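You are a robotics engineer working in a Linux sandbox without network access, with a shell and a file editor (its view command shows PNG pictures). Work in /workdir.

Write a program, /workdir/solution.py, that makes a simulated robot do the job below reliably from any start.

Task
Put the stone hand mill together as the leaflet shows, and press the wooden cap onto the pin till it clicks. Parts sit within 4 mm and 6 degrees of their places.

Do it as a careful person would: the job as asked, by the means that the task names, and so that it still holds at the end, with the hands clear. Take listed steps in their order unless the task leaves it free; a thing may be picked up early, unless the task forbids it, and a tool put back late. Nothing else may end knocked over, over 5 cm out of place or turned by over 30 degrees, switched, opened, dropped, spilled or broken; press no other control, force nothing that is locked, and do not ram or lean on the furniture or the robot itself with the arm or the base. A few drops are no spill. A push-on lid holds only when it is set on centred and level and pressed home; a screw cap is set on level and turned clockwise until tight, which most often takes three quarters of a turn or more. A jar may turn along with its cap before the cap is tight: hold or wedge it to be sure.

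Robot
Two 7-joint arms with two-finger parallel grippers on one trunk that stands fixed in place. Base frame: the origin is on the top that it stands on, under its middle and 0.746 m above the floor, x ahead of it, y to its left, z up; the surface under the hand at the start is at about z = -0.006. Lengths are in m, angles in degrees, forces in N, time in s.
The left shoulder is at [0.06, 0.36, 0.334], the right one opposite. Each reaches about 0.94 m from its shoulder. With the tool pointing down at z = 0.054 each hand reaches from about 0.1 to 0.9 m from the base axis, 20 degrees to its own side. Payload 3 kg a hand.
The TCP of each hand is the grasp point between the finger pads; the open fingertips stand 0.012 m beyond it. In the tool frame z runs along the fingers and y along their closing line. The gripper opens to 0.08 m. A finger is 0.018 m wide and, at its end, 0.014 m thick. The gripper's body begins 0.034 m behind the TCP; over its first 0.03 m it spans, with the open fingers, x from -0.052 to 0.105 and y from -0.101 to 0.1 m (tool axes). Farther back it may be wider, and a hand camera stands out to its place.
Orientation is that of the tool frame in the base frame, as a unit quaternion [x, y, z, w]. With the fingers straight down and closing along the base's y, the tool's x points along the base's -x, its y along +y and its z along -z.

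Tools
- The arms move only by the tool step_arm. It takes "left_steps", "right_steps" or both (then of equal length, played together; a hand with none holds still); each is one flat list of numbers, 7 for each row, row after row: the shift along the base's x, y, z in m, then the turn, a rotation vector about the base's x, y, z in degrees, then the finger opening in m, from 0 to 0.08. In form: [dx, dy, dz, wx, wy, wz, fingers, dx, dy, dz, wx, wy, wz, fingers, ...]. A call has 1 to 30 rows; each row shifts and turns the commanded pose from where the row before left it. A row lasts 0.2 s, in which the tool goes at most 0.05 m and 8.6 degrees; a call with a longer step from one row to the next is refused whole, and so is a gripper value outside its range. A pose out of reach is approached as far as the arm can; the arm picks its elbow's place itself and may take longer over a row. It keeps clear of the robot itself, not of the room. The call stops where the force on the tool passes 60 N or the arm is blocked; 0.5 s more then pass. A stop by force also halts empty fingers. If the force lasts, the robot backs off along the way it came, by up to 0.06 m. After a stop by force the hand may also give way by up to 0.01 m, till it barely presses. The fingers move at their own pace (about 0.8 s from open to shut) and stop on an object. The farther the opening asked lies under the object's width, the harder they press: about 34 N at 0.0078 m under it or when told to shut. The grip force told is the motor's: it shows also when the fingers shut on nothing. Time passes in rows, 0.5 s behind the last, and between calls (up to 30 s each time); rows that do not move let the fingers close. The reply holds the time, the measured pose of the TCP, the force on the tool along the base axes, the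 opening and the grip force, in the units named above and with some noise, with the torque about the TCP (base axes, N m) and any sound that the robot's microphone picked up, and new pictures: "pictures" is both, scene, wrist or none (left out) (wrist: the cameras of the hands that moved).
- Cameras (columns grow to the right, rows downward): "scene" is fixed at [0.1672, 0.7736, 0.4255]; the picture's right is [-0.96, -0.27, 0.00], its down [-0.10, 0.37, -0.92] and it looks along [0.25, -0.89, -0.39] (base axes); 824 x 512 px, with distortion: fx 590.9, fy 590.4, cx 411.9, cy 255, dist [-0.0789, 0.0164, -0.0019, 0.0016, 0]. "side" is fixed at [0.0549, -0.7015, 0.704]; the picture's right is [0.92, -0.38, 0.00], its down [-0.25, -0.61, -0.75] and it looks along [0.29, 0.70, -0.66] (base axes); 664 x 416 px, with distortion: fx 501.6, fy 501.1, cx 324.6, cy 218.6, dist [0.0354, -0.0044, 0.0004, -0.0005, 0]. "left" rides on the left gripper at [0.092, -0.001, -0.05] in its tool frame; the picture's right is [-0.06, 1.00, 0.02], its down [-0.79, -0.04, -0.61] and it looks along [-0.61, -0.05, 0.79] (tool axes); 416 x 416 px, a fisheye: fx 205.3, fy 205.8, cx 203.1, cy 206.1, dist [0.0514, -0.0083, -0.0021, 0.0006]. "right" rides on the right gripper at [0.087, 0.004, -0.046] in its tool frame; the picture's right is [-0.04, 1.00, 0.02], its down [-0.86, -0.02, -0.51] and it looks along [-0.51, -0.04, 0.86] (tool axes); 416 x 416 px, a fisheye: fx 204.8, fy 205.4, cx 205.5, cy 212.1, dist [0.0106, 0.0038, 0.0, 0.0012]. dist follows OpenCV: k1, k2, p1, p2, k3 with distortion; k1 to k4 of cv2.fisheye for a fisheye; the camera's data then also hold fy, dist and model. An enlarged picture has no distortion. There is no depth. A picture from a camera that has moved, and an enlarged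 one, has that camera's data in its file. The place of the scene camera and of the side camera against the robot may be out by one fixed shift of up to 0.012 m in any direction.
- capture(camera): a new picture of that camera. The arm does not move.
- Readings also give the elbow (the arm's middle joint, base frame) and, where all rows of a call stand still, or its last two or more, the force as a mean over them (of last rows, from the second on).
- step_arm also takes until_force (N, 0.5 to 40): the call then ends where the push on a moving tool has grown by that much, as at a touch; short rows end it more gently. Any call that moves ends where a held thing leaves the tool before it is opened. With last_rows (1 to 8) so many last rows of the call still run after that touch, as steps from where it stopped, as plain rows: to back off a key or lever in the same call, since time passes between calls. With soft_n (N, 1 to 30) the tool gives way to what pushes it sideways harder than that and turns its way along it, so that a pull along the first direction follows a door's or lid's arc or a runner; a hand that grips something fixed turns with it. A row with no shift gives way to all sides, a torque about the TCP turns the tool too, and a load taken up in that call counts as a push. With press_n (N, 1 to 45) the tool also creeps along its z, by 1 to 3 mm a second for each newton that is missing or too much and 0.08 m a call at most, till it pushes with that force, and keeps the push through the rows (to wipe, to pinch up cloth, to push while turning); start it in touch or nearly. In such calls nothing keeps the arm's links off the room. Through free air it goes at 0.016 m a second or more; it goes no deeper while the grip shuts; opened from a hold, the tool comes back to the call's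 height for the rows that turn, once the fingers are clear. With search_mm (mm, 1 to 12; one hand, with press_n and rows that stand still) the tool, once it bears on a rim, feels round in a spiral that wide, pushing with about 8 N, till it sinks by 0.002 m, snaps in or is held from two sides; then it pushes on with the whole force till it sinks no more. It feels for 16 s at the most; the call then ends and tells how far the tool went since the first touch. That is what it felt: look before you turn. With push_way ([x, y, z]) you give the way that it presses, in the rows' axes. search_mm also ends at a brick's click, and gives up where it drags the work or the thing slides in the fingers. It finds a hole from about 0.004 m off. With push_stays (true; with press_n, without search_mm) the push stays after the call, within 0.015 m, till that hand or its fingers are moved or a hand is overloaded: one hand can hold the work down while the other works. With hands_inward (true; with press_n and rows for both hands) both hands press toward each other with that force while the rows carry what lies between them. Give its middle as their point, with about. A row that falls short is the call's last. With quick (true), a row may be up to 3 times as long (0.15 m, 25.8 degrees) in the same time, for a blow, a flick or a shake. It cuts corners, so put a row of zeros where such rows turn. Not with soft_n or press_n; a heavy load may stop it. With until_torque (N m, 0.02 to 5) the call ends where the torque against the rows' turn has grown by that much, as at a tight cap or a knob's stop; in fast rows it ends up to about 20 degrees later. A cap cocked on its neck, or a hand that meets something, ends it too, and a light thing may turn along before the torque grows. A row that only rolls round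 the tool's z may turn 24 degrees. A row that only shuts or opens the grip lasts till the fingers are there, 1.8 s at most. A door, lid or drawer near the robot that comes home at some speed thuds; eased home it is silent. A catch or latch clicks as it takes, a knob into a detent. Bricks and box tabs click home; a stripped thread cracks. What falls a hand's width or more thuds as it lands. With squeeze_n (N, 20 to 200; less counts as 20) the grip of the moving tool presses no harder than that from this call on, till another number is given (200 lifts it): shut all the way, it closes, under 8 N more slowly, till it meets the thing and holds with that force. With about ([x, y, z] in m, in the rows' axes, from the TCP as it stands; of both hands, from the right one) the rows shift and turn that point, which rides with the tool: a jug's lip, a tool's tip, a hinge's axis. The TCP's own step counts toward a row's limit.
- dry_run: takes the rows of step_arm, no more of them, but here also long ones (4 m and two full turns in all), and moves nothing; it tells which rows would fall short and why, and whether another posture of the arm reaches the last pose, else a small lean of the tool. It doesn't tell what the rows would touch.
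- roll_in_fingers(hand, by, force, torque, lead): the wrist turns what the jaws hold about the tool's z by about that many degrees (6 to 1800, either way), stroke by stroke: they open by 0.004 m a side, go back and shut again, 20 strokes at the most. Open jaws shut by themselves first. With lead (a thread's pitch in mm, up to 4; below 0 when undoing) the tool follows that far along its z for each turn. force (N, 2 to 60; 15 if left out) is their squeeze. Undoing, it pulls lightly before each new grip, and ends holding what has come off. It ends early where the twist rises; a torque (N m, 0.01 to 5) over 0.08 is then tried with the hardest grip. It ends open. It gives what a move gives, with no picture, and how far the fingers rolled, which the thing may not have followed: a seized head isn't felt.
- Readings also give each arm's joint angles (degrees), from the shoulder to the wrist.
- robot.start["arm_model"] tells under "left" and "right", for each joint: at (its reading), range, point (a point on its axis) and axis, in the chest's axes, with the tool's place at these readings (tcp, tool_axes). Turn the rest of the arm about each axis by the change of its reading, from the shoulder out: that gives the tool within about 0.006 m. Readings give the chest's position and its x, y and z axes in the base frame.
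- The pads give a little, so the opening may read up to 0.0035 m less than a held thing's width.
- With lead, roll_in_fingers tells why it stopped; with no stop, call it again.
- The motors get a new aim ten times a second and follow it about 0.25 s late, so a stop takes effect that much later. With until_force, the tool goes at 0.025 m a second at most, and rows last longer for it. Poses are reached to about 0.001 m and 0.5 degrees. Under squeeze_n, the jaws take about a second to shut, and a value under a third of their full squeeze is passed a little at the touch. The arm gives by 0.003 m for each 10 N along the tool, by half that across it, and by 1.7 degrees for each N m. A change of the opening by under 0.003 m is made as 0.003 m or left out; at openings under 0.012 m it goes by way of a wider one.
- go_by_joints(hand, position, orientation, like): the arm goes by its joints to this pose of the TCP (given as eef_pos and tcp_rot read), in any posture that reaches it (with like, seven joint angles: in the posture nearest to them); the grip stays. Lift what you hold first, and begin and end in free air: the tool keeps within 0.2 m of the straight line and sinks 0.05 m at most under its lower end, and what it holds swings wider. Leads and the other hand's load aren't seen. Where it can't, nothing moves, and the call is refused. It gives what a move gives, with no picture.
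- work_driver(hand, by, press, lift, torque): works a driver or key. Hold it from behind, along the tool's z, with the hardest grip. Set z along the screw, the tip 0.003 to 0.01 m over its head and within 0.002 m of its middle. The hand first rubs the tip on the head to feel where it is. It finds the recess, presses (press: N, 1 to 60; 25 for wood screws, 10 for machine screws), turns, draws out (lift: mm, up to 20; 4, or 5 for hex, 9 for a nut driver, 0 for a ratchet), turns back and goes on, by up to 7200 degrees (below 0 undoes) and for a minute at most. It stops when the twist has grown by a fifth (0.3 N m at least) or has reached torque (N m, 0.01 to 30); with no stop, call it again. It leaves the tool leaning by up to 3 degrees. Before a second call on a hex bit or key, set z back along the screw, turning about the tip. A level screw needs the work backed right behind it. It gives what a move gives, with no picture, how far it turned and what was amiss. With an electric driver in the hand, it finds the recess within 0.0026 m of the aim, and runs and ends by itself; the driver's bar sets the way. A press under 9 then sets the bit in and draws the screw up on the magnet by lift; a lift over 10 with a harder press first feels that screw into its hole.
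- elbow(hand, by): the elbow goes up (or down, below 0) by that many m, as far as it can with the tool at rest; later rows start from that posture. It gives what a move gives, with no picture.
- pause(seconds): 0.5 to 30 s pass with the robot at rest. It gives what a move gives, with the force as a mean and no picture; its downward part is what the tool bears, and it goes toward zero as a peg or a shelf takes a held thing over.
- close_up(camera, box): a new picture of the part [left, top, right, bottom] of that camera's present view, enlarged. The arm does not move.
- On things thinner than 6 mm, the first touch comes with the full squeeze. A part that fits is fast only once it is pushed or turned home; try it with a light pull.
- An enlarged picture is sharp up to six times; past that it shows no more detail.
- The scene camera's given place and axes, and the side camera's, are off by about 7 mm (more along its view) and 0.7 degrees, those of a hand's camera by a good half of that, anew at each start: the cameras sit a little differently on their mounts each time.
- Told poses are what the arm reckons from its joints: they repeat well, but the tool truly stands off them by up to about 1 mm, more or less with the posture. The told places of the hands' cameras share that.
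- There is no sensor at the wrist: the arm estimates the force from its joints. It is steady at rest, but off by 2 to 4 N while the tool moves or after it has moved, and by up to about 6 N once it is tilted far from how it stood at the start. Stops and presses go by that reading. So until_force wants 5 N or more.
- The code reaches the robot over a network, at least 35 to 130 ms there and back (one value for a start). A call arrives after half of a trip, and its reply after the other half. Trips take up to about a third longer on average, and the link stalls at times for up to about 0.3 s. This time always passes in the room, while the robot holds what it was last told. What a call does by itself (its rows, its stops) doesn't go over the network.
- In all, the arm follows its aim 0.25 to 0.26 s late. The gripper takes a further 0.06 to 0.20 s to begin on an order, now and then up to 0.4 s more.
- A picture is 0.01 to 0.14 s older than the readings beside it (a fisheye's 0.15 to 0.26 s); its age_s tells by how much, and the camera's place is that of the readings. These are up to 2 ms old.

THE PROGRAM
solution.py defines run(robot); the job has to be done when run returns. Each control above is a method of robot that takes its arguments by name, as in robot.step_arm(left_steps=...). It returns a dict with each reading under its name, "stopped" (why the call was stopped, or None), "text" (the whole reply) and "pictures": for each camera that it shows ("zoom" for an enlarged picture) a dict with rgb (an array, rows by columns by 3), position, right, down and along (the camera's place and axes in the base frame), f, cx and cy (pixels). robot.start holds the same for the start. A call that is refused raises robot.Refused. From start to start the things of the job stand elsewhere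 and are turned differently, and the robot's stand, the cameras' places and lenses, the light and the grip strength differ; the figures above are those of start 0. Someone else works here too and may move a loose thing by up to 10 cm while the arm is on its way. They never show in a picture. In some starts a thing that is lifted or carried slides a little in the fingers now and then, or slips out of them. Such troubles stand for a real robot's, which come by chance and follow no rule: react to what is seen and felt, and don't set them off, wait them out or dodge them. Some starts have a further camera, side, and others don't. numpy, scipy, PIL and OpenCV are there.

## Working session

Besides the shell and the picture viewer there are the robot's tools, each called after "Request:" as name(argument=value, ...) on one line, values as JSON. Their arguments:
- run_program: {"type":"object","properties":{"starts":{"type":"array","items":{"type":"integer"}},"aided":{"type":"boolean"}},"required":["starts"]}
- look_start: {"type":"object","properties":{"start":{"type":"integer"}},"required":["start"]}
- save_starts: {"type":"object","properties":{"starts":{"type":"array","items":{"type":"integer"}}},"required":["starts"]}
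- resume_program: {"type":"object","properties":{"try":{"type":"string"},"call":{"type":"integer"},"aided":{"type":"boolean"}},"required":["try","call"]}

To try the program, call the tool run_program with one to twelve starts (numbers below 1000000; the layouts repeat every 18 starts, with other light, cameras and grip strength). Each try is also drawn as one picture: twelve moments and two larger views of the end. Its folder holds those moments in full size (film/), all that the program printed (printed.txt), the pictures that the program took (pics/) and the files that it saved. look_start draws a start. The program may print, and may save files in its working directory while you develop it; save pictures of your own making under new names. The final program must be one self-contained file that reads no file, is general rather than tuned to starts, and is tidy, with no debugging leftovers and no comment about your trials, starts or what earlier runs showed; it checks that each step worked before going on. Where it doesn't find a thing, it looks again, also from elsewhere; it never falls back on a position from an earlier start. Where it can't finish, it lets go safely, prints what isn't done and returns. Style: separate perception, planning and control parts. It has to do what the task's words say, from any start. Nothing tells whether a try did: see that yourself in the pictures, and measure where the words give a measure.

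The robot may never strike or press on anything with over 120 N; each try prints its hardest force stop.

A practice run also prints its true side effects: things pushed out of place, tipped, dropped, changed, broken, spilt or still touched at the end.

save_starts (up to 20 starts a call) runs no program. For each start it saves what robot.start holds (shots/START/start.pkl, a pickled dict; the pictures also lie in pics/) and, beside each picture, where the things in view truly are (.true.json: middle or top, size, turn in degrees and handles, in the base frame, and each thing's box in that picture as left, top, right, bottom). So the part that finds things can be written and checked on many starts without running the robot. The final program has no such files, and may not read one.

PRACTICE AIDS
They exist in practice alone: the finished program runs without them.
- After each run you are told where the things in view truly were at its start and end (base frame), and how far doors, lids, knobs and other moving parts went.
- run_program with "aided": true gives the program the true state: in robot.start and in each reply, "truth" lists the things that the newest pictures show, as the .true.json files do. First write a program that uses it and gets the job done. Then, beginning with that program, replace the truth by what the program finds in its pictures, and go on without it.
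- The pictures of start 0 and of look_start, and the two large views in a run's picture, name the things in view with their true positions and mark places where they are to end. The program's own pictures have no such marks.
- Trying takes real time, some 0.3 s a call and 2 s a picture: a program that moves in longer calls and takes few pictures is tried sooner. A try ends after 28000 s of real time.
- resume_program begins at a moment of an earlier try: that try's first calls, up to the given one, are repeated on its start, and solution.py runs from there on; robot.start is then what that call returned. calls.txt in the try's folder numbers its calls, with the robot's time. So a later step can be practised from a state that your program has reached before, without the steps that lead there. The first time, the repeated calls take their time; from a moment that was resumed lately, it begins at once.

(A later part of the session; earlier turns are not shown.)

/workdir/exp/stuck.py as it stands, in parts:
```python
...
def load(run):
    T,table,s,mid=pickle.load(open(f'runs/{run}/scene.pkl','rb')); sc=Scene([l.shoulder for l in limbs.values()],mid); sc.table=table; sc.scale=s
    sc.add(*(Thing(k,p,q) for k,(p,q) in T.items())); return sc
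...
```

```bash
cd /workdir && cat src/f_task.py
```

```text
class Fitter:
    """Picks the parts up and puts them in their places."""

    def __init__(self, crew):
        self.crew, self.scene = crew, crew.scene
        self.alarms = []

    def go(self, arm, goal, sink):
        if not self.crew.travel(arm, goal, sink):
            arm.give_up(goal, f"the {arm.side} arm cannot get to its work")

    def choose(self, thing):
        """The best move for the part to which, and through which, its arm finds a way."""
        for _ in range(12):
            plan = next_move(self.scene, self.crew.limbs, thing) or clearing_move(self.scene, self.crew.limbs, thing)
            if plan is None:
                for limb in self.crew.limbs.values():
                    limb.fumbled.clear()
                break
            arm, fingers = self.crew.arms[plan.side], finger_points(round(plan.grip.opening, 3))
            there = crossing(self.scene, arm.limb, arm.posture, plan.grip.tool, fingers)
            loaded = np.concatenate([fingers, to_local(plan.grip.tool, plan.grip.held.surface())])
            if there and crossing(self.scene, arm.limb, there[-1], plan.end, loaded):
                return plan
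            arm.limb.barred.append(plan.end if there else plan.grip.tool)
        raise Trouble(f"there is no way to take hold of the {thing.kind}")

    def recheck(self, thing, view, obstacles, tolerance=np.inf):
        """The thing as one picture shows it. An alarm that a close look has proved false is not raised again."""
        seen = track(thing, view, obstacles)
        if seen.score > 0.4 and length(seen.middle - thing.middle) < tolerance:
            return seen
        if any(length(thing.middle - place) < 1.5 * MM for place in self.alarms):
            return thing
        self.alarms.append(thing.middle)
        raise Trouble(f"the {thing.kind} seems to have moved")

    def confirm(self, arm, thing, tolerance):
        """Check that the part still lies in its place, as far as it can be seen from where the hand is."""
        view, others = arm.look(thing.surface(), 0.012), self.scene.others(thing.kind)
        if len(visible_outline(thing, view, others)[0]) < 30:
            return thing
        return self.recheck(thing, view, others, tolerance)

    def straddle(self, arm, tool, height):
        """Lower the open fingers round a part, a little to one side if a tip catches. Tells whether they got down."""
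        for aside in (0, 2, -2):
            goal = tool @ shift(aside * MM * Y)
            arm.glide(shift(height * Z) @ goal)
            arm.creep([goal])
            if arm.is_at(goal, 2.5 * MM):
                return True
        return False

    def grasp(self, arm, thing, grip):
        hold, settling = inverse(thing.pose) @ grip.tool, inverse(thing.pose) @ grip.held.pose
        tips = apply(grip.tool, finger_points(round(grip.opening, 3)))[:, 2].min()
        height = thing.surface()[:, 2].max() + 0.012 - tips
        arm.set_fingers(grip.opening)
        self.go(arm, shift(height * Z) @ grip.tool, height)
        thing = self.confirm(arm, thing, 6 * MM)
        if not self.straddle(arm, thing.pose @ hold, height):
            arm.fumble(grip.tool, f"the fingers did not get down beside the {thing.kind}")
        thing = self.confirm(arm, thing, 3 * MM)
        arm.set_fingers(0)
        if not 0.6 < arm.gap / grip.width < 1.5:
            arm.set_fingers(grip.opening)
            arm.fumble(grip.tool, f"the fingers did not close on the {thing.kind}")
        arm.load, arm.load_gap = thing.at(inverse(arm.pose) @ thing.pose @ settling), arm.gap

    def lift(self, arm):
        """Lift the gripped part a little and look at it; one that hangs badly goes straight down again."""
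        start, load = arm.command, arm.load
        arm.rise(0.008, TOUCH_SPEED)
        arm.rise(0.022)
        del self.scene.things[load.kind]
        if not self.sees_load(arm) or length(arm.load.middle - load.middle) > 0.012 or arm.gap < 0.8 * arm.load_gap:
            self.lower(arm, start)
            raise Trouble(f"the {load.kind} did not sit well in the fingers")

    def sees_load(self, arm):
        """See how the part sits in the fingers. Tells whether it could be made out."""
        view = arm.look(apply(arm.pose, arm.load.surface()), 0.008)
        held = find_held(arm.load.moved(arm.pose), view, self.scene.others())
        if held.score > FAINT:
            arm.load = held.moved(inverse(arm.pose))
        return held.score > FAINT

    def release(self, arm):
        """Open the fingers a little and draw them up clear of the part."""
        thing, arm.load = arm.load.moved(arm.pose), None
        self.scene.add(thing)
        if thing.kind == "stone":
            arm.opening = arm.gap + 3.5 * MM
            arm.play([shift(MM * away_from(thing, arm.pose)) @ arm.command] * 4)
        else:
            arm.set_fingers(arm.gap + 10 * MM)
        tips = apply(arm.pose, finger_points(round(arm.gap, 3)))[:, 2].min()
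        arm.rise(0.012, 2 * TOUCH_SPEED)
        arm.rise(max(thing.surface()[:, 2].max() - tips, 0.02))

    def lower(self, arm, tool):
        """Let the held part down, till it touches or the hand is at the pose, and let it go."""
        arm.creep([tool], 20 if arm.load.kind == "stone" else 6)
        self.release(arm)

    def set_down(self, arm, goal):
        """Put the held part down on the table."""
        self.go(arm, shift(HOVER * Z) @ goal.pose @ inverse(arm.load.pose), HOVER)
        if self.sees_load(arm):
            arm.glide(shift(0.012 * Z) @ goal.pose @ inverse(arm.load.pose))
        self.lower(arm, goal.pose @ inverse(arm.load.pose))

    def put_away(self, arm):
        """Get rid of the held part: on a free spot of the table, or else on whatever lies below it."""
        self.sees_load(arm)
        held = levelled(arm.load.moved(arm.pose))
        goals = resting_poses([held], list(free_spots(self.scene, {arm.side: arm.limb}, held))[:4])
        tools = [goal.pose @ inverse(arm.load.pose) for goal in goals]
        costs = [posture_cost(arm.limb, tool) + crowding_cost(self.scene, arm.limb, tool, arm.gap + 0.01, goal)
                 for goal, tool in zip(goals, tools)]
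        for i in np.argsort(costs)[:10]:
            if costs[i] < np.inf and self.crew.travel(arm, shift(HOVER * Z) @ tools[i], HOVER):
                self.set_down(arm, goals[i])
                return
        self.lower(arm, shift((self.scene.table - apply(arm.pose, arm.carried())[:, 2].min()) * Z) @ arm.command)

    def sight(self, arm, kind):
        """Measure, past the held part, the things that are to take it."""
        scene = self.scene
        held = arm.load.moved(arm.pose)
        for name in TAKERS[kind]:
            thing = scene.things[name]
            if name == "pin":
                view = arm.look(thing.on_axis(PIN_SHOULDER)[None], 0.022)
            else:
                view = arm.look(thing.surface(), 0.004)
            scene.add(self.recheck(thing, view, [held, *scene.others(name)]))

    def way_in(self, arm, goal):
        """The tool poses that lead the held part from just above its first touch to its place."""
        stroke, short = STROKES[goal.kind].way, STROKES[goal.kind].short
        tool = goal.pose @ inverse(arm.load.pose)
        up = goal.mm * Z
        if goal.kind == "stone":
            aside = 10.5 * MM * away_from(goal, tool)
            offsets = [aside + (stroke + 3) * up, aside + short * up]
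        elif goal.kind in ("bridge", "cap"):
            to_tip = (self.scene.things["pin"].on_axis(PIN_LENGTH) - goal.middle) * (X + Y)
            offsets = [to_tip + (stroke + 3) * up, to_tip + (stroke - 7) * up]
            offsets += [(SLOT_DEPTH + 3) * up, short * up] if goal.kind == "bridge" else []
        else:
            offsets = [(stroke + 3) * up, short * up]
        return [shift(offset) @ tool for offset in offsets]

    def insert(self, arm, goal):
        """Lead the held part into its place and let it go; where it catches, look again and feel for the way."""
        kind, stroke = goal.kind, STROKES[goal.kind]
        variant = inverse(self.scene.seat(kind)) @ goal.pose
        for _ in range(4):
            pose = lookout(self.scene, arm.limb, self.way_in(arm, goal)[0], arm.load, arm.gap)
            self.go(arm, pose, 0.015 + stroke.way * MM)
            self.sight(arm, kind)
            if not self.sees_load(arm):
                raise Trouble(f"the {kind} cannot be made out in the fingers")
            goal = goal.at(self.scene.seat(kind) @ variant)
            entry, *way = self.way_in(arm, goal)
            arm.glide(entry)
            arm.creep(way, stroke.force)
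            if kind != "stone" and arm.pose[2, 3] - way[-1][2, 3] > stroke.allowance * MM:
                arm.stay(3, press_n=8, search_mm=4, push_way=[0, 0, -1])
                arm.creep([shift(min(way[-1][2, 3] - arm.pose[2, 3], 0) * Z) @ arm.command], 6)
            if arm.pose[2, 3] - way[-1][2, 3] < stroke.allowance * MM:
                self.release(arm)
                return
            arm.rise(entry[2, 3] - arm.pose[2, 3] + 5 * MM)
        raise Trouble(f"the {kind} does not go into its place")

    def centre_stone(self, arm, goal):
        """The stone was set on off centre, to leave room for the finger beside the pin: ease it down over the boss."""
        tool = goal.pose @ inverse(arm.load.pose)
        aside, outward = (arm.load.moved(arm.pose).middle - goal.middle) * (X + Y), MM * away_from(goal, tool)
        above = (BOSS_HEIGHT - BED_HEIGHT + 2) * goal.mm * Z
        arm.creep([shift(offset) @ tool for offset in (aside + above, 4 * outward + above, 0.8 * outward)], 25)
        self.release(arm)

    def drag(self, arm, plan):
        """Draw a part out of a tight spot under a fingertip."""
        arm.set_fingers(plan.grip.opening)
        self.go(arm, shift(0.015 * Z) @ plan.grip.tool, 0.02)
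        arm.limb.barred.append(plan.grip.tool)
        if arm.creep([shift(-6 * MM * Z) @ plan.grip.tool], 6):
            raise Trouble(f"the fingers did not meet the {plan.goal.kind}")
        end = shift(origin(plan.end) - origin(plan.grip.tool)) @ arm.command
        arm.follow([end], TOUCH_SPEED, press_n=6, push_way=[0, 0, -1])
        self.scene.add(plan.goal)
        arm.rise(0.03)

    def carry_out(self, plan):
        """Take a part to the mill, or else to a place on the table where it lies more handily."""
        arm, thing = self.crew.arms[plan.side], self.scene.things[plan.goal.kind]
        seated = plan.goal.moved(shift(-STROKES[thing.kind].short * thing.mm * Z))
        if plan.is_drag:
            self.drag(arm, plan)
            return
        self.grasp(arm, thing, plan.grip)
        if thing.kind == "stone" and self.scene.is_round_pin(thing):
            self.centre_stone(arm, seated)
        elif plan.final:
            self.lift(arm)
            self.insert(arm, seated)
        else:
            self.lift(arm)
            self.set_down(arm, plan.goal)

    def press_cap(self):
        """Press the cap home with shut fingers, harder and harder till it clicks."""
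        cap = self.scene.things["cap"]
        top = cap.on_axis(cap.shape.height)
        for arm, twist in itertools.product(self.crew.nearest_first(top), (0, 50, -50)):
            tool = shift(top + FINGERTIP * Z) @ turn((arm.limb.bearing(top) + twist) * Z) @ FINGERS_DOWN
            arm.set_fingers(0)
            if self.crew.travel(arm, shift(8 * MM * Z) @ tool, 0.02):
                break
        else:
            raise Trouble("no hand can get above the cap")
        if arm.creep([shift(-0.012 * Z) @ tool]):
            raise Trouble("the fingers did not meet the cap")
        for force in (18, 32, 45):
            arm.stay(6, press_n=force)
            if self.crew.heard_click():
                break
        else:
            arm.follow([shift(-3 * MM * Z) @ arm.command], TOUCH_SPEED / 4, until_force=7)
        arm.rise(0.03)


class Job:
    """Takes the leaflet's steps in their order and sees that each has worked before the next."""

    MOST_ROUNDS, MOST_TROUBLES = 60, 16

    def __init__(self, robot):
        self.crew = Crew(robot)
        self.scene, self.scout, self.fitter = self.crew.scene, Scout(self.crew), Fitter(self.crew)
        self.setbacks = Trouble, robot.Refused
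        self.stock_taken = self.cap_pressed = self.in_doubt = False
        self.handled = None

    def open_steps(self):
        return [kind for kind in SEATS if not self.scene.is_seated(kind) or (kind == "cap" and not self.cap_pressed)]

    def free_hands(self):
        for arm in self.crew.arms.values():
            if arm.load:
                self.fitter.put_away(arm)

    def advance(self, kind):
        """Make the next move for a part and look at what has come of it."""
        plan = self.fitter.choose(self.scene.things[kind])
        self.handled = plan.goal.kind
        self.fitter.carry_out(plan)
        if plan.final:
            self.scout.review()
        else:
            self.scout.locate(self.handled)

    def do_step(self, kind):
        if not self.stock_taken:
            self.crew.raise_hands()
            self.scout.take_stock()
            self.stock_taken, self.in_doubt = True, False
        if self.in_doubt or kind not in self.scene.things:
            self.free_hands()
            self.crew.raise_hands()
            for part in self.open_steps():
                if part in (kind, self.handled):
                    self.scout.locate(part)
            self.scout.review()
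            self.in_doubt = False
        elif kind == "cap" and self.scene.is_capped():
            self.fitter.press_cap()
            self.cap_pressed = True
            self.scout.review()
        else:
            self.advance(kind)

    def assemble(self):
        troubles = 0
        for _ in range(self.MOST_ROUNDS):
            if not self.open_steps() or troubles == self.MOST_TROUBLES:
                return
            try:
                self.do_step(self.open_steps()[0])
            except self.setbacks as trouble:
                print(f"Trouble: {trouble}.")
                self.in_doubt = True
                troubles += 1

    def withdraw(self):
        try:
            self.free_hands()
            for arm in self.crew.arms.values():
                self.crew.park(arm)
        except self.setbacks as trouble:
            print(f"Trouble: {trouble}.")

    def report(self):
        for kind in self.open_steps():
            print(f"Not done: the {kind} is not home.")
        if self.cap_pressed and not self.crew.heard_click():
            print("Not done: the cap was not heard to click.")
        elif not self.open_steps():
            print("The mill is assembled.")


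def run(robot):
    job = Job(robot)
    job.assemble()
    job.withdraw()
    job.report()
```

```bash
cd /workdir && grep -n "def hand_points" -A32 src/*.py; grep -n "def track" -A28 src/*.py; ls runs | tail -5
```

```text
src/a_geometry.py:415:def hand_points():
src/a_geometry.py-416-    """Points on the palm, its plug and the flange, in the tool frame."""
src/a_geometry.py-417-    return points_on((PALM_BOX[1] / MM, PALM_BOX[2] / MM, 11), ((-53, -19, -88), (-28, 19, -48), 11),
src/a_geometry.py-418-                     ((-48, -85, -165), (48, 85, -112), 25), ((-50, -50, -290), (50, 50, -165), 25))
src/a_geometry.py-419-
src/a_geometry.py-420-
src/a_geometry.py-421-def wrist_points():
src/a_geometry.py-422-    """Points on the wrist and the forearm; the wrist's hinge runs along y and the forearm comes from -z."""
src/a_geometry.py-423-    drum = [ring(y * Z, radius) for y, radius in ((-60, 20), (-35, 48), (20, 52), (75, 52), (105, 40), (125, 15))]
src/a_geometry.py-424-    strut = [ring(80 * Y - z * Z, 35) for z in (60, 120)]
src/a_geometry.py-425-    return np.concatenate([apply(turn(-90 * X), np.concatenate(drum)), *strut])[::2] * MM
src/a_geometry.py-426-
src/a_geometry.py-427-
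src/a_geometry.py-428-def camera_points(camera):
src/a_geometry.py-429-    return points_on((camera / MM - (14, 16, 30), camera / MM + (24, 16, 6), 10), ((23, -7, -100), (85, 7, -68), 14))
src/a_geometry.py-430-
src/a_geometry.py-431-
src/c_finding.py:88:def track(thing, view, obstacles):
src/c_finding.py-89-    """A thing that may have slid a little since it was measured."""
src/c_finding.py-90-    return best_first([fit(thing, [view], TRACKED, reach * MM, obstacles) for reach in (1.5, 3, 6)])[0]
src/c_finding.py-91-
src/c_finding.py-92-
src/c_finding.py-93-def find_held(thing, view, obstacles):
src/c_finding.py-94-    """A part between the fingers, where it may have slid along the pads or turned about their line.
src/c_finding.py-95-
src/c_finding.py-96-    One view hardly tells such a turn from a slide, so a large slip is believed only where it fits clearly better."""
src/c_finding.py-97-    def best_fit(starts, reaches, slide, swivel):
src/c_finding.py-98-        give = 0.1 if thing.kind in ("stone", "bridge") else 0.01
src/c_finding.py-99-        freedom = (slide, 1 * MM, slide, give, swivel, give, 0)
src/c_finding.py-100-        return best_first(fit(start, [view], freedom, reach * MM, obstacles, view.tool)
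src/c_finding.py-101-                          for start in starts for reach in reaches)[0]
src/c_finding.py-102-
src/c_finding.py-103-    firm, slipped = best_fit([thing], (2, 5), 1 * MM, 0.005), best_fit([thing], (2, 5), 4 * MM, 0.2)
src/c_finding.py-104-    if max(firm.score, slipped.score) < CERTAIN:
src/c_finding.py-105-        sag = 8 * X if thing.kind == "stone" else 15 * Y
src/c_finding.py-106-        starts = [thing.moved(view.tool @ shift(np.array([x, 0, z]) * MM) @ turn(sign * sag) @ inverse(view.tool))
src/c_finding.py-107-                  for x, z, sign in lattice((-6, 0, 6), (0, 6), (-1, 0, 1))]
src/c_finding.py-108-        starts += [thing.moved(shift(-depth * MM * Z)) for depth in range(12, 37, 6)]
src/c_finding.py-109-        slipped = best_first([slipped, best_fit(starts, (5,), 4 * MM, 0.2)])[0]
src/c_finding.py-110-    return slipped if slipped.score > firm.score + 0.08 else firm
062_start178
062_start179
063_start179
064_start173
065_start173
```

```bash
cd /workdir && sed -n 296,466p src/d_planning.py
```

```text
            break
        first = limb.settle(shift(up * Z) @ start, posture, False)
        last = limb.settle(shift(down * Z) @ goal, above, True)
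        needed = 0.02 if level < 0 else min(room(first) - 2 * MM, room(last) - 2 * MM, 0.012)
        for way in ways(first, last):
            if all(room(between) > needed for between in joint_line(way, 3)):
                return way
    return None


def viewpoints(scene, limb, target, distance, twist, pitch, rise):
    """Poses above the things to look at the target from; those most like the wish come first.

    rise tells how far above the picture's middle the target is to appear."""
    changes = lattice((1, 1.2, 1.45, 1.75), range(-40, 41, 8), (0, 0.35, -0.35, 0.7, -0.7))
    for factor, change, aside in sorted(changes, key=lambda change: np.abs(change) @ (30, 1, 50)):
        pose = limb.aim(target, factor * distance, twist, np.clip(pitch + change, -35, 48), Z + aside * X - rise * Y)
        posture, strain = limb.stance(pose)
        lowest = apply(pose, np.concatenate([limb.body(posture), finger_points(WIDE_OPEN)]))[:, 2].min()
        if strain < 3 and lowest > scene.free_height and arm_clearance(scene, limb, pose, posture) > 0.02:
            yield pose


def lookout(scene, limb, entry, load, gap):
    """A pose above the entry and to one side of it, from which the load hides little of what is to take it."""
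    def merit(pose):
        view, held = limb.camera.preview(pose, gap), load.moved(pose)
        posture, strain = limb.stance(pose)
        if strain == np.inf or arm_clearance(scene, limb, pose, posture) < 5 * MM:
            return -np.inf
        shares = [view.shows(landmarks(scene.things[name], load.kind), [held, *scene.others(name)]).mean()
                  for name in TAKERS[load.kind]]
        return min(shares) - length(origin(pose) - origin(entry)) / 0.1

    offsets = [apply(turn(angle * Z), distance * X) for distance in (0.012, 0.025, 0.04) for angle in range(0, 360, 45)]
    return max((shift(offset + 0.012 * Z) @ entry for offset in [0 * Z, *offsets]), key=merit)


def landmarks(taker, kind):
    """Points on a thing that have to be in view when a part of this kind is fitted to it."""
    centre, radius = {"base": (BOSS_HEIGHT * Z, 12), "pin": ((PIN_LENGTH - 6) * Z, 5),
                      "stone": (STONE_HEIGHT * Z, 30)}[taker.kind]
    if kind == "handle":
        centre, radius = centre + HANDLE_OFFSET * Y, HANDLE_HOLE_RADIUS
    elif kind == "stone":
        centre, radius = BED_HEIGHT * Z, STONE_RADIUS
    return apply(taker.pose, ring(centre, radius) * taker.mm)


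@dataclass(frozen=True, eq=False)
class Grip:
    """A tool pose in which the fingers close on a part, and the part as it lies once they have closed."""
    tool: np.ndarray
    held: Thing
    width: float
    opening: float
    cost: float


@dataclass(frozen=True, eq=False)
class Plan:
    """A move of a part by one hand, into its seat (final) or to another place."""
    side: str
    grip: Grip
    goal: Thing
    cost: float
    final: bool = False

    @property
    def is_drag(self):
        return self.grip.width == 0

    @property
    def end(self):
        return self.goal.pose @ inverse(self.grip.held.pose) @ self.grip.tool


# How much wider than a part the fingers stand as they come down round it: as a rule, and in a tight spot.
PLAY, TIGHT_PLAY = 12 * MM, 5 * MM

# Where a round part may be pinched: the height and the diameter there (mm), and what that costs.
WAISTS = {"pin": [(46, 10, 0), (52, 10, 0.5), (38, 10, 2), (20, 14, 3), (8, 14, 4), (58, 10, 5), (1, 14, 7)],
          "cap": [(9, 26, 0), (12, 26, 0.5)],
          "handle": [(70, 27, 0), (62, 27, 0.5), (48, 25, 2), (80, 26, 3), (34, 24, 4.5), (12, 16, 7)]}

# Where on a pad the part may bear (along the tool's x and z, in mm), and what that costs.
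PAD_CONTACTS = [(0, 1, 0), (0, 6, 0.3), (0, 8, 0.6), (4, 8, 1.2), (-4, 8, 1.2), (6, 9, 3), (-6, 9, 3)]


def closing_on(line, up=Z):
    """The most nearly upright tool orientation that closes along the line."""
    pose = np.eye(4)
    across = unit(np.cross(up, line))
    pose[:3, :3] = np.column_stack([across, line, np.cross(across, line)])
    return pose


def stone_grips(scene, stone):
    """One finger goes into the eye and one against the rim, clear of the slots.

    To bear the stone the fingers have to reach far down its wall. Beside the pin only their tips have room,
    and they keep a little outward, since the stone leans that way while it rests on the boss."""
    wall, up = (STONE_RADIUS - EYE_RADIUS) * stone.mm + 2 * MM, axis(stone.pose)
    depth, opening = min(STONE_HEIGHT * stone.mm - 4 * MM, 26 * MM), wall + PLAY
    to_pin, outward, pitches = 0 * Z, 0, (0, 10, -10, 20, -20)
    if scene.is_round_pin(stone):
        depth, opening = np.interp(stone.scale, (0.93, 1.05), (8.5, 10)) * MM, wall + TIGHT_PLAY
        to_pin, outward, pitches = origin(scene.seat("stone")) - origin(stone.pose), MM, (0,)
    for side, slant, sign, pitch in itertools.product((90, 270), range(-30, 31, 10), (1, -1), pitches):
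        out = (stone.pose @ turn((side + slant) * Z))[:3, 0]
        held = stone.moved(shift(outward * out))
        reach = FINGERTIP * np.cos(np.radians(pitch)) + PAD_WIDTH / 2 * abs(np.sin(np.radians(pitch)))
        place = held.on_axis(STONE_HEIGHT) + out * (STONE_RADIUS * stone.mm - wall / 2) + up * (reach - depth)
        if to_pin @ out < MM:
            tool = shift(place) @ closing_on(sign * out, up) @ turn(pitch * Y)
            yield Grip(tool, held, wall, opening, (slant / 25) ** 2 + 6 * (pitch != 0))


def skewed(thing, point, line, width, obstacles):
    """Ways to close on a long part askew: the pads turn it till it lies flat against them.

    Gives the part as it then lies, the closing line, the opening needed, and the cost."""
    step = 11 if thing.kind == "cap" else 22
    for skew in [0] if thing.is_tall else range(-44, 45, step):
        angle, motion = np.radians(abs(skew)), turn_about(point, skew * Z)
        if thing.moved(motion).overlap(obstacles) < thing.overlap(obstacles) + 0.002:
            opening = width / np.cos(angle) + PAD_WIDTH * np.tan(angle) + PLAY
            yield thing.moved(motion), motion[:3, :3] @ line, opening, abs(skew) / 5


def bar_pinches(bar, obstacles):
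    long_way, wide_way, up = bar.pose[:3, :3].T
    faces = [face for face in (wide_way, up) if abs(face[2]) < 0.72]
    for face, offset in itertools.product(faces, (0, 12, -12, 29, -29)):
        point, across = bar.middle + offset * bar.mm * long_way, unit(face - face[2] * Z)
        width = (abs(across @ wide_way) * BRIDGE_SIZE[1] + abs(across @ up) * BRIDGE_SIZE[2]) * bar.mm
        righted = bar.moved(turn_about(point, swing(face, across)))
        for held, line, opening, cost in skewed(righted, point, across, width, obstacles):
            for back, sign in itertools.product(np.outer((3, -3, 6, -6), np.cross(line, held.pose[:3, 0])), (1, -1)):
                if back[2] > -1:
                    yield Grip(shift(point + back * MM) @ closing_on(sign * line), held, BRIDGE_SIZE[1] * bar.mm,
                               opening, cost + (offset / 20) ** 2 + 1.5 * (length(back) - 3))


def round_pinches(thing, obstacles):
    def pinches(point, width, closings, cost):
        for (held, line, opening, extra), sign in itertools.product(closings, (1, -1)):
            yield Grip(shift(point) @ closing_on(sign * line), held, width, opening, cost + extra)

    along = unit(axis(thing.pose) * (X + Y))
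    for height, diameter, cost in WAISTS[thing.kind]:
        point, width = thing.on_axis(height), diameter * thing.mm
        if 10 < thing.tilt < 170:
            closings = skewed(thing, point, np.cross(along, Z), width, obstacles)
        else:
            closings = [(thing, (thing.pose @ turn(yaw * Z))[:3, 0], width + PLAY, 0) for yaw in range(0, 180, 15)]
        yield from pinches(point, width, closings, cost)
    if abs(thing.tilt - 90) < (22 if thing.kind == "cap" else 12):
        span, level = thing.shape.height * thing.mm, levelled(thing)
        yield from pinches(thing.middle, span, skewed(level, thing.middle, along, span, obstacles), 5)


def shoving(pinch, obstacles):
    """The pinch made off centre, with the fingers wide open: one pad shoves the part along till it meets the other."""
    for sign in (1, -1):
        motion = shift(sign * (WIDE_OPEN - pinch.opening) / 2 * pinch.tool[:3, 1])
        if pinch.held.moved(motion).overlap(obstacles) < pinch.held.overlap(obstacles) + 0.002:
            yield Grip(motion @ pinch.tool, pinch.held.moved(motion), pinch.width, WIDE_OPEN, pinch.cost + 1)


def grips(scene, thing):
```

```bash
cd /workdir && for r in 063_start179 064_start173 065_start173; do echo == $r; ls runs/$r; head -c 2500 runs/$r/printed.txt; done; cat runs/062_start173/printed.txt; grep -n "TRACKED" src/*.py; grep -n "def points_on" -A14 src/a_geometry.py
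```

```text
== 063_start179
calls.txt
film
film.png
pics
printed.txt
solution.py
['clock: 356.4', 'left_eef_pos: [0.2465, 0.0347, 0.1235]', 'left_tcp_rot: [-0.211, 0.977, -0.008, 0.002]', 'left_wrist_force: [1.0, 1.0, -1.2]', 'left_moment: [-0.15, 0.13, -0.21]', 'left_finger_gap: 0.0399', 'left_gripper_force: 0.1', 'left_joint angles: [50.8, -3.4, 9.8, 161.5, 1.8, 20.9, 83.3]', 'left_elbow: [0.089, 0.3029, 0.6539]', "left joints allow a turn about the tool's z of: [290.0, -30.0]", 'stopped in row 5 (left hand): the held thing left the tool; the commanded pose is now the measured one']
== 064_start173
calls.txt
film
film.png
pics
printed.txt
solution.py
== 065_start173
calls.txt
film
film.png
pics
printed.txt
solution.py
['clock: 1033.5', 'right_eef_pos: [0.1784, -0.3507, 0.0162]', 'right_tcp_rot: [-0.059, 0.885, -0.026, -0.461]', 'right_wrist_force: [0.5, -0.9, 0.6]', 'right_mean force: [0.46, -0.98, 0.75]', 'right_moment: [-0.07, -0.21, -0.34]', 'right_finger_gap: 0.0249', 'right_gripper_force: 63.9', 'right_joint angles: [120.4, -37.7, -134.0, 161.2, -41.8, 62.3, 30.7]', 'right_elbow: [0.232, -0.5361, 0.549]', "right joints allow a turn about the tool's z of: [40.0, -30.0]"]
Trouble: the bridge slipped out of the fingers.
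Trouble: the bridge slipped out of the fingers.
Trouble: the cap seems to have moved.
Trouble: the handle seems to have moved.
Trouble: the handle cannot be made out in the fingers.
The mill is assembled.
src/b_perception.py:195:TRACKED = (0.02, 0.02, VIEW_SLACK, 0, 0, 0.5, 0)
src/c_finding.py:90:    return best_first([fit(thing, [view], TRACKED, reach * MM, obstacles) for reach in (1.5, 3, 6)])[0]
410:def points_on(*boxes):
411-    """Points on boxes that are given as (low corner, high corner, spacing), in millimetres."""
412-    return np.concatenate([box_surface(np.array(low), np.array(high), step) for low, high, step in boxes]) * MM
413-
414-
415-def hand_points():
416-    """Points on the palm, its plug and the flange, in the tool frame."""
417-    return points_on((PALM_BOX[1] / MM, PALM_BOX[2] / MM, 11), ((-53, -19, -88), (-28, 19, -48), 11),
418-                     ((-48, -85, -165), (48, 85, -112), 25), ((-50, -50, -290), (50, 50, -165), 25))
419-
420-
421-def wrist_points():
422-    """Points on the wrist and the forearm; the wrist's hinge runs along y and the forearm comes from -z."""
423-    drum = [ring(y * Z, radius) for y, radius in ((-60, 20), (-35, 48), (20, 52), (75, 52), (105, 40), (125, 15))]
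424-    strut = [ring(80 * Y - z * Z, 35) for z in (60, 120)]
```

```bash
cd /workdir && cat exp/callof.py; awk '$0 ~ / 10[0-3][0-9]\./' runs/062_start173/calls.txt | cut -c1-200 | tail -32; head -3 runs/062_start173/calls.txt | cut -c1-200; ls runs/062_start173/pics | head -4; ls runs/062_start173/pics | wc -l
```

```text
import sys,glob,os
run=sys.argv[1]
P=sorted(n for n in (int(os.path.basename(f).split('_')[0]) for f in glob.glob(f'/workdir/runs/{run}/pics/*.png')) if n)
L=[l.split() for l in open(f'/workdir/runs/{run}/calls.txt')]
C=[int(l[0]) for l in L if l[3] in('capture','close_up')]
M=dict(zip(C,P)); a,b=(C[min(range(len(P)),key=lambda i:abs(P[i]-int(x)))] for x in sys.argv[2:4])
ab={'step_arm':'s','go_by_joints':'J','pause':'.'}
print(' '.join(f"[c{l[0]}=p{M[int(l[0])]}]" if int(l[0]) in M else ab[l[3]]+(f'{float(l[1])-float(k[1]):.1f}' if l[3]!='pause' else '') for k,l in zip(L,L[1:]) if a<=int(l[0])<=b))
569 1015.6 s go_by_joints
570 1017.5 s go_by_joints
571 1021.5 s step_arm
572 1022.6 s pause
573 1022.7 s close_up
574 1026.5 s step_arm
575 1030.5 s step_arm
576 1031.6 s pause
577 1031.7 s close_up
578 1033.5 s step_arm
579 1035.1 s step_arm
580 1036.3 s step_arm
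581 1037.4 s pause
582 1037.5 s close_up
1 0.1 s capture
2 0.2 s capture
3 1.6 s step_arm
000_left.json
000_left.png
000_right.json
000_right.png
404
```

```bash
cd /workdir && cat > tmp/chk.py <<'E'
import glob,os,json,numpy as np
run='062_start173'
P=sorted(n for n in (int(os.path.basename(f).split('_')[0]) for f in glob.glob(f'/workdir/runs/{run}/pics/*.png')) if n)
L=[l.split() for l in open(f'/workdir/runs/{run}/calls.txt')]
C=[int(l[0]) for l in L if l[3] in('capture','close_up')]
M=dict(zip(C,P))
for c in (573,577,582):
    f=glob.glob(f'runs/{run}/pics/{M[c]:03d}_*.json')[0]
    d=json.load(open(f)); print(f,{k:(np.round(v,4).tolist() if isinstance(v,list) else v) for k,v in d.items()})
E
python3 tmp/chk.py
```

```text
runs/062_start173/pics/622_zoom.json {'position': [0.1805, -0.357, 0.1385], 'right': [0.4087, 0.9101, 0.0688], 'down': [0.8459, -0.3495, -0.4028], 'along': [-0.3426, 0.2229, -0.9127], 'f': 766.3, 'cx': 406.1, 'cy': -180.1, 'age_s': 0.179}
runs/062_start173/pics/626_zoom.json {'position': [0.1707, -0.3586, 0.1118], 'right': [-0.2042, 0.9764, 0.0703], 'down': [0.8888, 0.2151, -0.4047], 'along': [-0.4104, -0.0202, -0.9117], 'f': 577.5, 'cx': 387.0, 'cy': -99.1, 'age_s': 0.171}
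runs/062_start173/pics/631_zoom.json {'position': [0.1709, -0.3588, 0.1411], 'right': [-0.2041, 0.9765, 0.0698], 'down': [0.8873, 0.2146, -0.4083], 'along': [-0.4137, -0.0213, -0.9102], 'f': 824.2, 'cx': 223.3, 'cy': -117.5, 'age_s': 0.192}
```

```bash
cd /workdir && sed -n 185,262p src/b_perception.py; grep -n "class Thing" -A95 src/a_geometry.py; grep -n "class Shape" -A30 src/a_geometry.py; grep -n "track(" src/*.py
```

```text
    for view, nudge in zip(views, nudges):
        points, tangents = visible_outline(thing, view, obstacles)
        if len(points) >= 8:
            offset, sure, _, span = match_edges(view, points + nudge, tangents, 0.8 * MM)
            marks.append(np.minimum(2 * sure, 1) * np.exp(-(offset / (0.6 * span)) ** 2))
    return float(np.concatenate(marks).mean()) if marks else 0.0


FREE = (0.02, 0.02, 0.02, 0.5, 0.5, 0.5, 0)
SLIDING = (0.02, 0.02, 0, 0, 0, 0.5, 0)
TRACKED = (0.02, 0.02, VIEW_SLACK, 0, 0, 0.5, 0)
LEVEL_AND_SIZE = (0.02, 0.02, 0.02, 0, 0, 0.5, 0.1)


def fit(thing, views, freedom=FREE, reach=4 * MM, obstacles=(), frame=np.eye(4)):
    """Move the thing till its outline lies on the pictures' edges.

    freedom tells how far it is expected to shift (m) and turn (rad) along the axes of frame,
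    and to change in size. The arm's poses are a little off, so each of several views gets a nudge of its own."""
    spread = np.diag(np.array(freedom, float))
    spread[:3], spread[3:6] = frame[:3, :3] @ spread[:3], frame[:3, :3] @ spread[3:6]
    slack = VIEW_SLACK * (len(views) > 1)
    travelled, nudges = np.zeros(7 + 3 * len(views)), np.zeros((len(views), 3))
    for window in np.geomspace(reach, 0.7 * MM, 9):
        rows, offsets, weights, spans = [], [], [], []
        for view, nudge, own in zip(views, nudges, np.eye(len(views))):
            points, tangents = visible_outline(thing, view, obstacles)
            if len(points) < 8:
                continue
            offset, sure, gain, span = match_edges(view, points + nudge, tangents, window)
            arm = points - thing.middle
            rates = np.column_stack([gain, np.cross(arm, gain), dot(arm, gain)]) @ spread
            rows.append(np.column_stack([rates, np.kron(own, slack * gain)]))
            offsets.append(offset)
            weights.append(0.2 * sure ** 2)
            spans.append(np.full(len(points), span))
        if not rows:
            return replace(thing, score=0.0)
        rows, offsets, weights, spans = map(np.concatenate, (rows, offsets, weights, spans))
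        step = np.zeros_like(travelled)
        for softness in (1, 0.5, 0.3, 0.3):
            weighted = rows.T * weights / (1 + ((offsets - rows @ step) / (softness * spans)) ** 2) ** 2
            step = np.linalg.solve(weighted @ rows + np.eye(len(step)), weighted @ offsets - travelled)
        travelled += step
        change, nudges = spread @ step[:7], slack * travelled[7:].reshape(-1, 3)
        grown = replace(thing, scale=thing.scale * (1 + change[6]))
        thing = grown.moved(shift(thing.middle + change[:3]) @ turn(np.degrees(change[3:6])) @ shift(-grown.middle))
    return replace(thing, score=agreement(thing, views, nudges, obstacles))


def sweep(guesses, spots, shifts, views, obstacles=()):
    """Try each guess, moved to each spot and by each small shift; the best matches come first."""
    found = []
    detail = 48 if len(guesses) > 30 else 96
    shifts = shifts.astype(np.float32)
    for spot in spots:
        things = [guess.moved(shift(spot)) for guess in guesses]
        top = things[0].middle + Z * min(things[0].extent, 0.03)
        seeing = [view for view in views if view.shows(top[None], obstacles)[0]]
        seeing = sorted(seeing, key=lambda view: length(view.eye - spot) / view.picture["f"])[:4]
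        if len(seeing) < min(2, len(views)):
            continue
        total = np.full((len(things), len(shifts)), 0.15)
        for view in seeing:
            outlines = [np.stack(thing.outline(view.eye)) for thing in things]
            points, tangents = np.concatenate(
                [line[:, np.linspace(0, line.shape[1] - 1, detail).astype(int)] for line in outlines], 1)
            pixels, rate, normals = view.linearise(points, tangents)
            way = np.round(np.arctan2(normals[:, 1], normals[:, 0]) / np.pi * DIRECTIONS).astype(int) % DIRECTIONS
            column, row = (np.clip((pixels[:, i:i + 1] + 0.5).astype(np.float32)
                                   + rate[..., i].astype(np.float32) @ shifts.T, 0, view.size[i] - 1).astype(np.int32)
                           for i in (0, 1))
            marks = view.edge_maps.ravel()[(way[:, None] * view.size[1] + row) * view.size[0] + column]
            total += marks.reshape(len(things), detail, -1).mean(1)
        total /= len(seeing) + 0.5
        for i in np.argsort(-total.max(1))[:4]:
            found.append(replace(things[i].moved(shift(shifts[total[i].argmax()])), score=total[i].max()))
    return best_first(found)
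319:class Thing:
320-    """A shape at a pose; score tells how well the pictures bear it out, from 0 to 1."""
321-    kind: str
322-    pose: np.ndarray
323-    scale: float = 1.0
324-    score: float = 0.0
325-
326-    @property
327-    def shape(self):
328-        return SHAPES[self.kind]
329-
330-    @property
331-    def mm(self):
332-        return self.scale * MM
333-
334-    @property
335-    def middle(self):
336-        return self.on_axis(self.shape.height / 2)
337-
338-    @property
339-    def foot(self):
340-        return np.array([*self.middle[:2], self.surface()[:, 2].min()])
341-
342-    @property
343-    def extent(self):
344-        return np.hypot(self.shape.radius, self.shape.height / 2) * self.mm
345-
346-    @property
347-    def tilt(self):
348-        return angle_between(axis(self.pose), Z)
349-
350-    @property
351-    def is_tall(self):
352-        return np.ptp(self.surface()[:, 2]) > 0.055
353-
354-    @property
355-    def can_roll(self):
356-        return isinstance(self.shape, Turned) and 45 < self.tilt < 135
357-
358-    def on_axis(self, height):
359-        return apply(self.pose, height * self.mm * Z)
360-
361-    def at(self, pose):
362-        return replace(self, pose=pose)
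363-
364-    def moved(self, motion):
365-        return self.at(motion @ self.pose)
366-
367-    def surface(self):
368-        return apply(self.pose, self.shape.surface * self.mm)
369-
370-    def distance(self, points):
371-        return self.shape.distance(to_local(self.pose, points) / self.mm) * self.mm
372-
373-    def outline(self, eye):
374-        points, tangents = self.shape.outline(to_local(self.pose, eye) / self.mm)
375-        return apply(self.pose, points * self.mm), tangents @ self.pose[:3, :3].T
376-
377-    def overlap(self, others):
378-        """The share of the thing that lies inside the others."""
379-        core = apply(self.pose, self.shape.core * self.mm)
380-        return sum(np.mean(other.distance(core) < -MM) for other in others)
381-
382-    def set_down(self, spot):
383-        """The thing in the same attitude, resting with its middle over spot."""
384-        return self.moved(shift(spot - self.foot))
385-
386-
387-FINGERTIP, PAD_WIDTH, WIDE_OPEN = 12 * MM, 18 * MM, 80 * MM
388-
389-
390-def finger_boxes(gap):
391-    """The fingers in the tool frame, as boxes (frame, low corner, high corner)."""
392-    boxes = []
393-    for side in (0, 180):
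394-        pad = turn(side * Z) @ shift(gap / 2 * Y)
395-        shank = pad @ shift(np.array([0, 12, -5]) * MM) @ turn(30 * X)
396-        boxes += [(pad, (-9, 0, -5.5), (9, 15, 12)), (shank, (-10, -4, -22), (10, 4, 0)),
397-                  (pad, (-10.5, 12, -36), (10.5, 27, -23))]
398-    return [(frame, np.array(low) * MM, np.array(high) * MM) for frame, low, high in boxes]
399-
400-
401-PALM_BOX = (np.eye(4), np.array([-23, -103, -112]) * MM, np.array([23, 103, -34]) * MM)
402-
403-
404-@lru_cache(maxsize=None)
405-def finger_points(gap):
406-    return np.concatenate([apply(frame, box_surface(low, high, 4.5 * MM))
407-                           for frame, low, high in finger_boxes(gap)])
408-
409-
410-def points_on(*boxes):
411-    """Points on boxes that are given as (low corner, high corner, spacing), in millimetres."""
412-    return np.concatenate([box_surface(np.array(low), np.array(high), step) for low, high, step in boxes]) * MM
413-
414-
147:class Shape:
148-    """A solid that stands on its origin, with z up. Sharp edges show even inside its outline."""
149-
150-    def __init__(self, radius, height):
151-        self.radius, self.height = radius, height
152-        self.edges, self.sharp = np.zeros((0, 4, 3)), np.zeros(0, bool)
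153-
154-    def add_edge(self, samples, sharp=True):
155-        self.edges = np.concatenate([self.edges, samples])
156-        self.sharp = np.concatenate([self.sharp, np.full(len(samples), sharp)])
157-
158-    def outline(self, eye):
159-        """Points and tangents of the lines that face the eye."""
160-        facing = np.einsum("nij,nj->ni", self.edges[:, 2:], eye - self.edges[:, 0]) > 0
161-        shown = (facing[:, 0] != facing[:, 1]) | (self.sharp & facing[:, 0])
162-        return self.edges[shown, 0], self.edges[shown, 1]
163-
164-    @cached_property
165-    def core(self):
166-        """Points spread through the solid."""
167-        across = np.linspace(-self.radius, self.radius, 17)
168-        points = lattice(across, across, np.linspace(0.05, 0.95, 8) * self.height)
169-        return points[self.distance(points) < 0]
170-
171-
172-class Block(Shape):
173-    def __init__(self, size, spacing, bore=0.0):
174-        super().__init__(np.hypot(size[0], size[1]) / 2, size[2])
175-        self.low = np.array([-size[0] / 2, -size[1] / 2, 0])
176-        self.high, self.bore = self.low + size, bore
177-        self.surface = box_surface(self.low, self.high, 2 * spacing)
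src/c_finding.py:88:def track(thing, view, obstacles):
src/f_task.py:30:        seen = track(thing, view, obstacles)
```

View /workdir/runs/062_start173/pics/622_zoom.png

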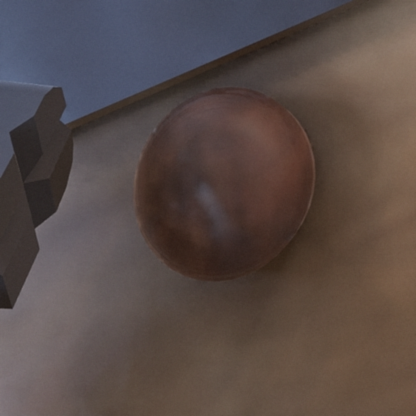

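```bash
cd /workdir && sed -n 196,318p src/a_geometry.py; sed -n 60,92p src/c_finding.py
```

```text
        self.corners = np.array(profile, float)
        super().__init__(*self.corners.max(0))
        self.sides = np.roll(self.corners, -1, 0) - self.corners
        normals = unit(self.sides)[:, ::-1] * [1, -1]
        flanks = []
        for i, (corner, side) in enumerate(zip(self.corners, self.sides)):
            if corner[0] > 0:
                ring_spacing = min(spacing, max(corner[0] / 8, 1.0))
                self.add_edge(round_edge(corner[1] * Z, corner[0], normals[i - 1], normals[i], ring_spacing),
                              i in sharp)
            if side[1] > 0:
                count = max(1, round(length(side) / spacing))
                flanks += [[*(corner + side * (k + 0.5) / count), *normals[i]] for k in range(count)]
        self.flanks = np.array(flanks)
        rings = [*self.corners[self.corners[:, 0] > 0], *self.flanks[::3, :2]]
        self.surface = np.concatenate([round_edge(z * Z, r, (0, 1), (0, 1), 5.0)[:, 0] for r, z in rings])

    def outline(self, eye):
        points, tangents = ([part] for part in super().outline(eye))
        r, z, outward, upward = self.flanks.T
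        cosine = (r * outward - upward * (eye[2] - z)) / (outward * max(np.hypot(*eye[:2]), 1e-6))
        grazed = np.abs(cosine) < 1
        r, z, outward, upward = self.flanks[grazed].T
        for sign in (-1, 1):
            angle = np.arctan2(eye[1], eye[0]) + sign * np.arccos(cosine[grazed])
            c, s = np.cos(angle), np.sin(angle)
            points.append(np.array([r * c, r * s, z]).T)
            tangents.append(np.array([-upward * c, -upward * s, outward]).T)
        return np.concatenate(points), np.concatenate(tangents)

    def distance(self, points):
        r = np.hypot(points[..., 0], points[..., 1])[..., None] - self.corners[:, 0]
        z = points[..., 2:] - self.corners[:, 1]
        dr, dz = self.sides.T
        along = np.clip((r * dr + z * dz) / (dr * dr + dz * dz), 0, 1)
        on_axis = (self.corners[:, 0] == 0) & (dr == 0)
        gap = np.hypot(r - along * dr, z - along * dz)[..., ~on_axis].min(-1)
        crossed = ((z < 0) != (z < dz)) & ((r * dz < z * dr) == (dz > 0)) & ~on_axis
        return np.where(crossed.sum(-1) % 2, -gap, gap)


STONE_RADIUS, STONE_HEIGHT, EYE_RADIUS = 69.9, 30.0, 22.8
SLOT_HALF_LENGTH, SLOT_HALF_WIDTH, SLOT_DEPTH = 42.9, 10.9, 10.0
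HANDLE_OFFSET, HANDLE_HOLE_RADIUS, HANDLE_HOLE_DEPTH = 50.0, 8.5, 22.0
TRAY_FLOOR, BORE_FLOOR, BED_HEIGHT, BOSS_HEIGHT = 12.0, 34.0, 52.0, 58.0
PIN_SHOULDER, PIN_LENGTH = 56.6, 65.6
BRIDGE_SIZE = (82.3, 19.7, 17.7)
BOARD_SIZE = (180.0, 180.0, 10.0)


class Runner(Turned):
    """The upper stone: its slot runs along x and its handle hole lies on +y."""

    def __init__(self):
        r, h, eye = STONE_RADIUS, STONE_HEIGHT, EYE_RADIUS
        super().__init__([(eye, 0), (r - 0.8, 0), (r, 2), (r, h - 4.4), (r - 4.4, h), (eye + 2, h), (eye, h - 2.4)],
                         4.0, sharp=(3, 4, 6))
        self.slot_low = np.array([-SLOT_HALF_LENGTH, -SLOT_HALF_WIDTH, h - SLOT_DEPTH])
        self.slot_high = np.array([SLOT_HALF_LENGTH, SLOT_HALF_WIDTH, 2 * h])
        kept = box_distance(self.edges[:, 0], self.slot_low, self.slot_high) > 0
        self.edges, self.sharp = self.edges[kept], self.sharp[kept]
        for a, b in itertools.product((-1, 1), repeat=2):
            corner = (a * SLOT_HALF_LENGTH, b * SLOT_HALF_WIDTH, h)
            self.add_edge(straight_edge((a * eye, corner[1], h), corner, Z, Z, 1.2))
            self.add_edge(straight_edge((corner[0], 0, h), corner, Z, Z, 1.2))
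        self.add_edge(round_edge(HANDLE_OFFSET * Y + h * Z, HANDLE_HOLE_RADIUS, (0, 1), (0, 1), 0.9))

    def distance(self, points):
        slot = box_distance(points, self.slot_low, self.slot_high)
        hole = np.hypot(points[..., 0], points[..., 1] - HANDLE_OFFSET) - HANDLE_HOLE_RADIUS
        return np.maximum(super().distance(points), -np.minimum(slot, hole))


class Rack(Block):
    """The board that carries two sockets."""

    def __init__(self):
        super().__init__(BOARD_SIZE, 6.0)
        self.socket = Turned([(8.4, 0), (15, 0), (15, 14), (8.4, 14)], 3.0)
        self.places = np.array([[-45, 45, BOARD_SIZE[2]], [45, 45, BOARD_SIZE[2]]])
        for place, (radius, height) in itertools.product(self.places, self.socket.corners[2:]):
            self.add_edge(round_edge(place + height * Z, radius, (0, 1), (0, 1), 3.0))

    def distance(self, points):
        sockets = [self.socket.distance(points - place) for place in self.places]
        return np.min([super().distance(points), *sockets], 0)


class Easel(Shape):
    """The leaflet on its stand: its foot runs along y and it leans back toward +x."""

    def __init__(self, width=420.0, slope=300.0, lean=np.radians(30), depth=193.0):
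        super().__init__(np.hypot(width / 2, depth), slope * np.cos(lean) + 5)
        top, half = slope * np.array([np.sin(lean), 0, np.cos(lean)]), width / 2 * Y
        self.normal = np.array([-np.cos(lean), 0, np.sin(lean)])
        self.low, self.high = -half, half + depth * X + self.height * Z
        self.surface = np.array([-half, half, top - half, top + half])
        for start, end in ((-half, half), (top - half, top + half), (-half, top - half), (half, top + half)):
            self.add_edge(straight_edge(start + 3 * Z, end + 3 * Z, self.normal, -self.normal, 8.0))

    def distance(self, points):
        return np.maximum(box_distance(points, self.low, self.high), points @ self.normal)


SHAPES = {
    "base": Turned([(0, 0), (94.4, 0), (105, 28), (99, 28), (94, TRAY_FLOOR), (STONE_RADIUS, TRAY_FLOOR),
                    (STONE_RADIUS, BED_HEIGHT - 2), (STONE_RADIUS - 2, BED_HEIGHT), (22.2, BED_HEIGHT),
                    (18, BOSS_HEIGHT), (8.4, BOSS_HEIGHT), (7.5, BOSS_HEIGHT - 1), (7.5, BORE_FLOOR),
                    (0, BORE_FLOOR)], 5.0, sharp=(2, 3, 5, 7, 9, 10, 11)),
    "stone": Runner(),
    "pin": Turned([(0, 0), (6, 0), (7, 1), (7, 28), (5, 30), (5, PIN_SHOULDER - 0.5), (4, PIN_SHOULDER),
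                   (4, PIN_LENGTH - 1.3), (2.8, PIN_LENGTH), (0, PIN_LENGTH)], 1.2, sharp=(3, 4, 5, 7)),
    "bridge": Block(BRIDGE_SIZE, 2.0, bore=5.9),
    "cap": Turned([(0, 0), (12.5, 0), (13, 2), (13, 14), (11, 19), (6.2, 22), (0, 22)], 1.0),
    "handle": Turned([(0, 0), (6.8, 0), (8, 1.5), (8, 24), (10.5, 24), (11.5, 30), (13.5, 70),
                      (12, 86), (9.4, 89.3), (4.7, 92), (0, 92)], 1.5),
    "board": Block(BOARD_SIZE, 6.0),
    "rack": Rack(),
    "leaflet": Easel(),
}


@dataclass(frozen=True, eq=False)


def overview(views, spots):
    """The base and the leaflet, roughly; nothing unless both are seen."""
    found = candidates("base", SIZES, spots, views) + candidates("leaflet", [1.0], spots, views)
    return found if len(found) == 2 and found[0].score > 0.46 and found[1].score > 0.38 else []


def measure_base(face, views):
    """The base, with its size, from close views and a first guess at the middle of its face."""
    guesses = [Thing("base", shift(face - BED_HEIGHT * scale * MM * Z), scale) for scale in SIZES]
    best = best_first([fit(guess, views[:3], LEVEL_AND_SIZE, 6 * MM) for guess in guesses])[0]
    return fit(best, views, LEVEL_AND_SIZE, 2 * MM)


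def find_board(views, spots, scale, obstacles):
    """The board that lies near one of the spots, with sockets or without; nothing if none is seen."""
    found = candidates("board", [scale], spots, views, obstacles)
    if not found:
        return []
    racks = [fit(rack, views, SLIDING) for rack in look_alikes(replace(found[0], kind="rack"))]
    racks = best_first(racks)
    if racks[0].score > racks[-1].score + 0.06 and racks[0].score > 0.36:
        return racks[:1]
    near = spots[length(spots - found[0].middle) < 1.5 * CELL]
    return [board for board in candidates("board", SIZES, near, views, obstacles) if board.score > 0.43]


def track(thing, view, obstacles):
    """A thing that may have slid a little since it was measured."""
    return best_first([fit(thing, [view], TRACKED, reach * MM, obstacles) for reach in (1.5, 3, 6)])[0]
```

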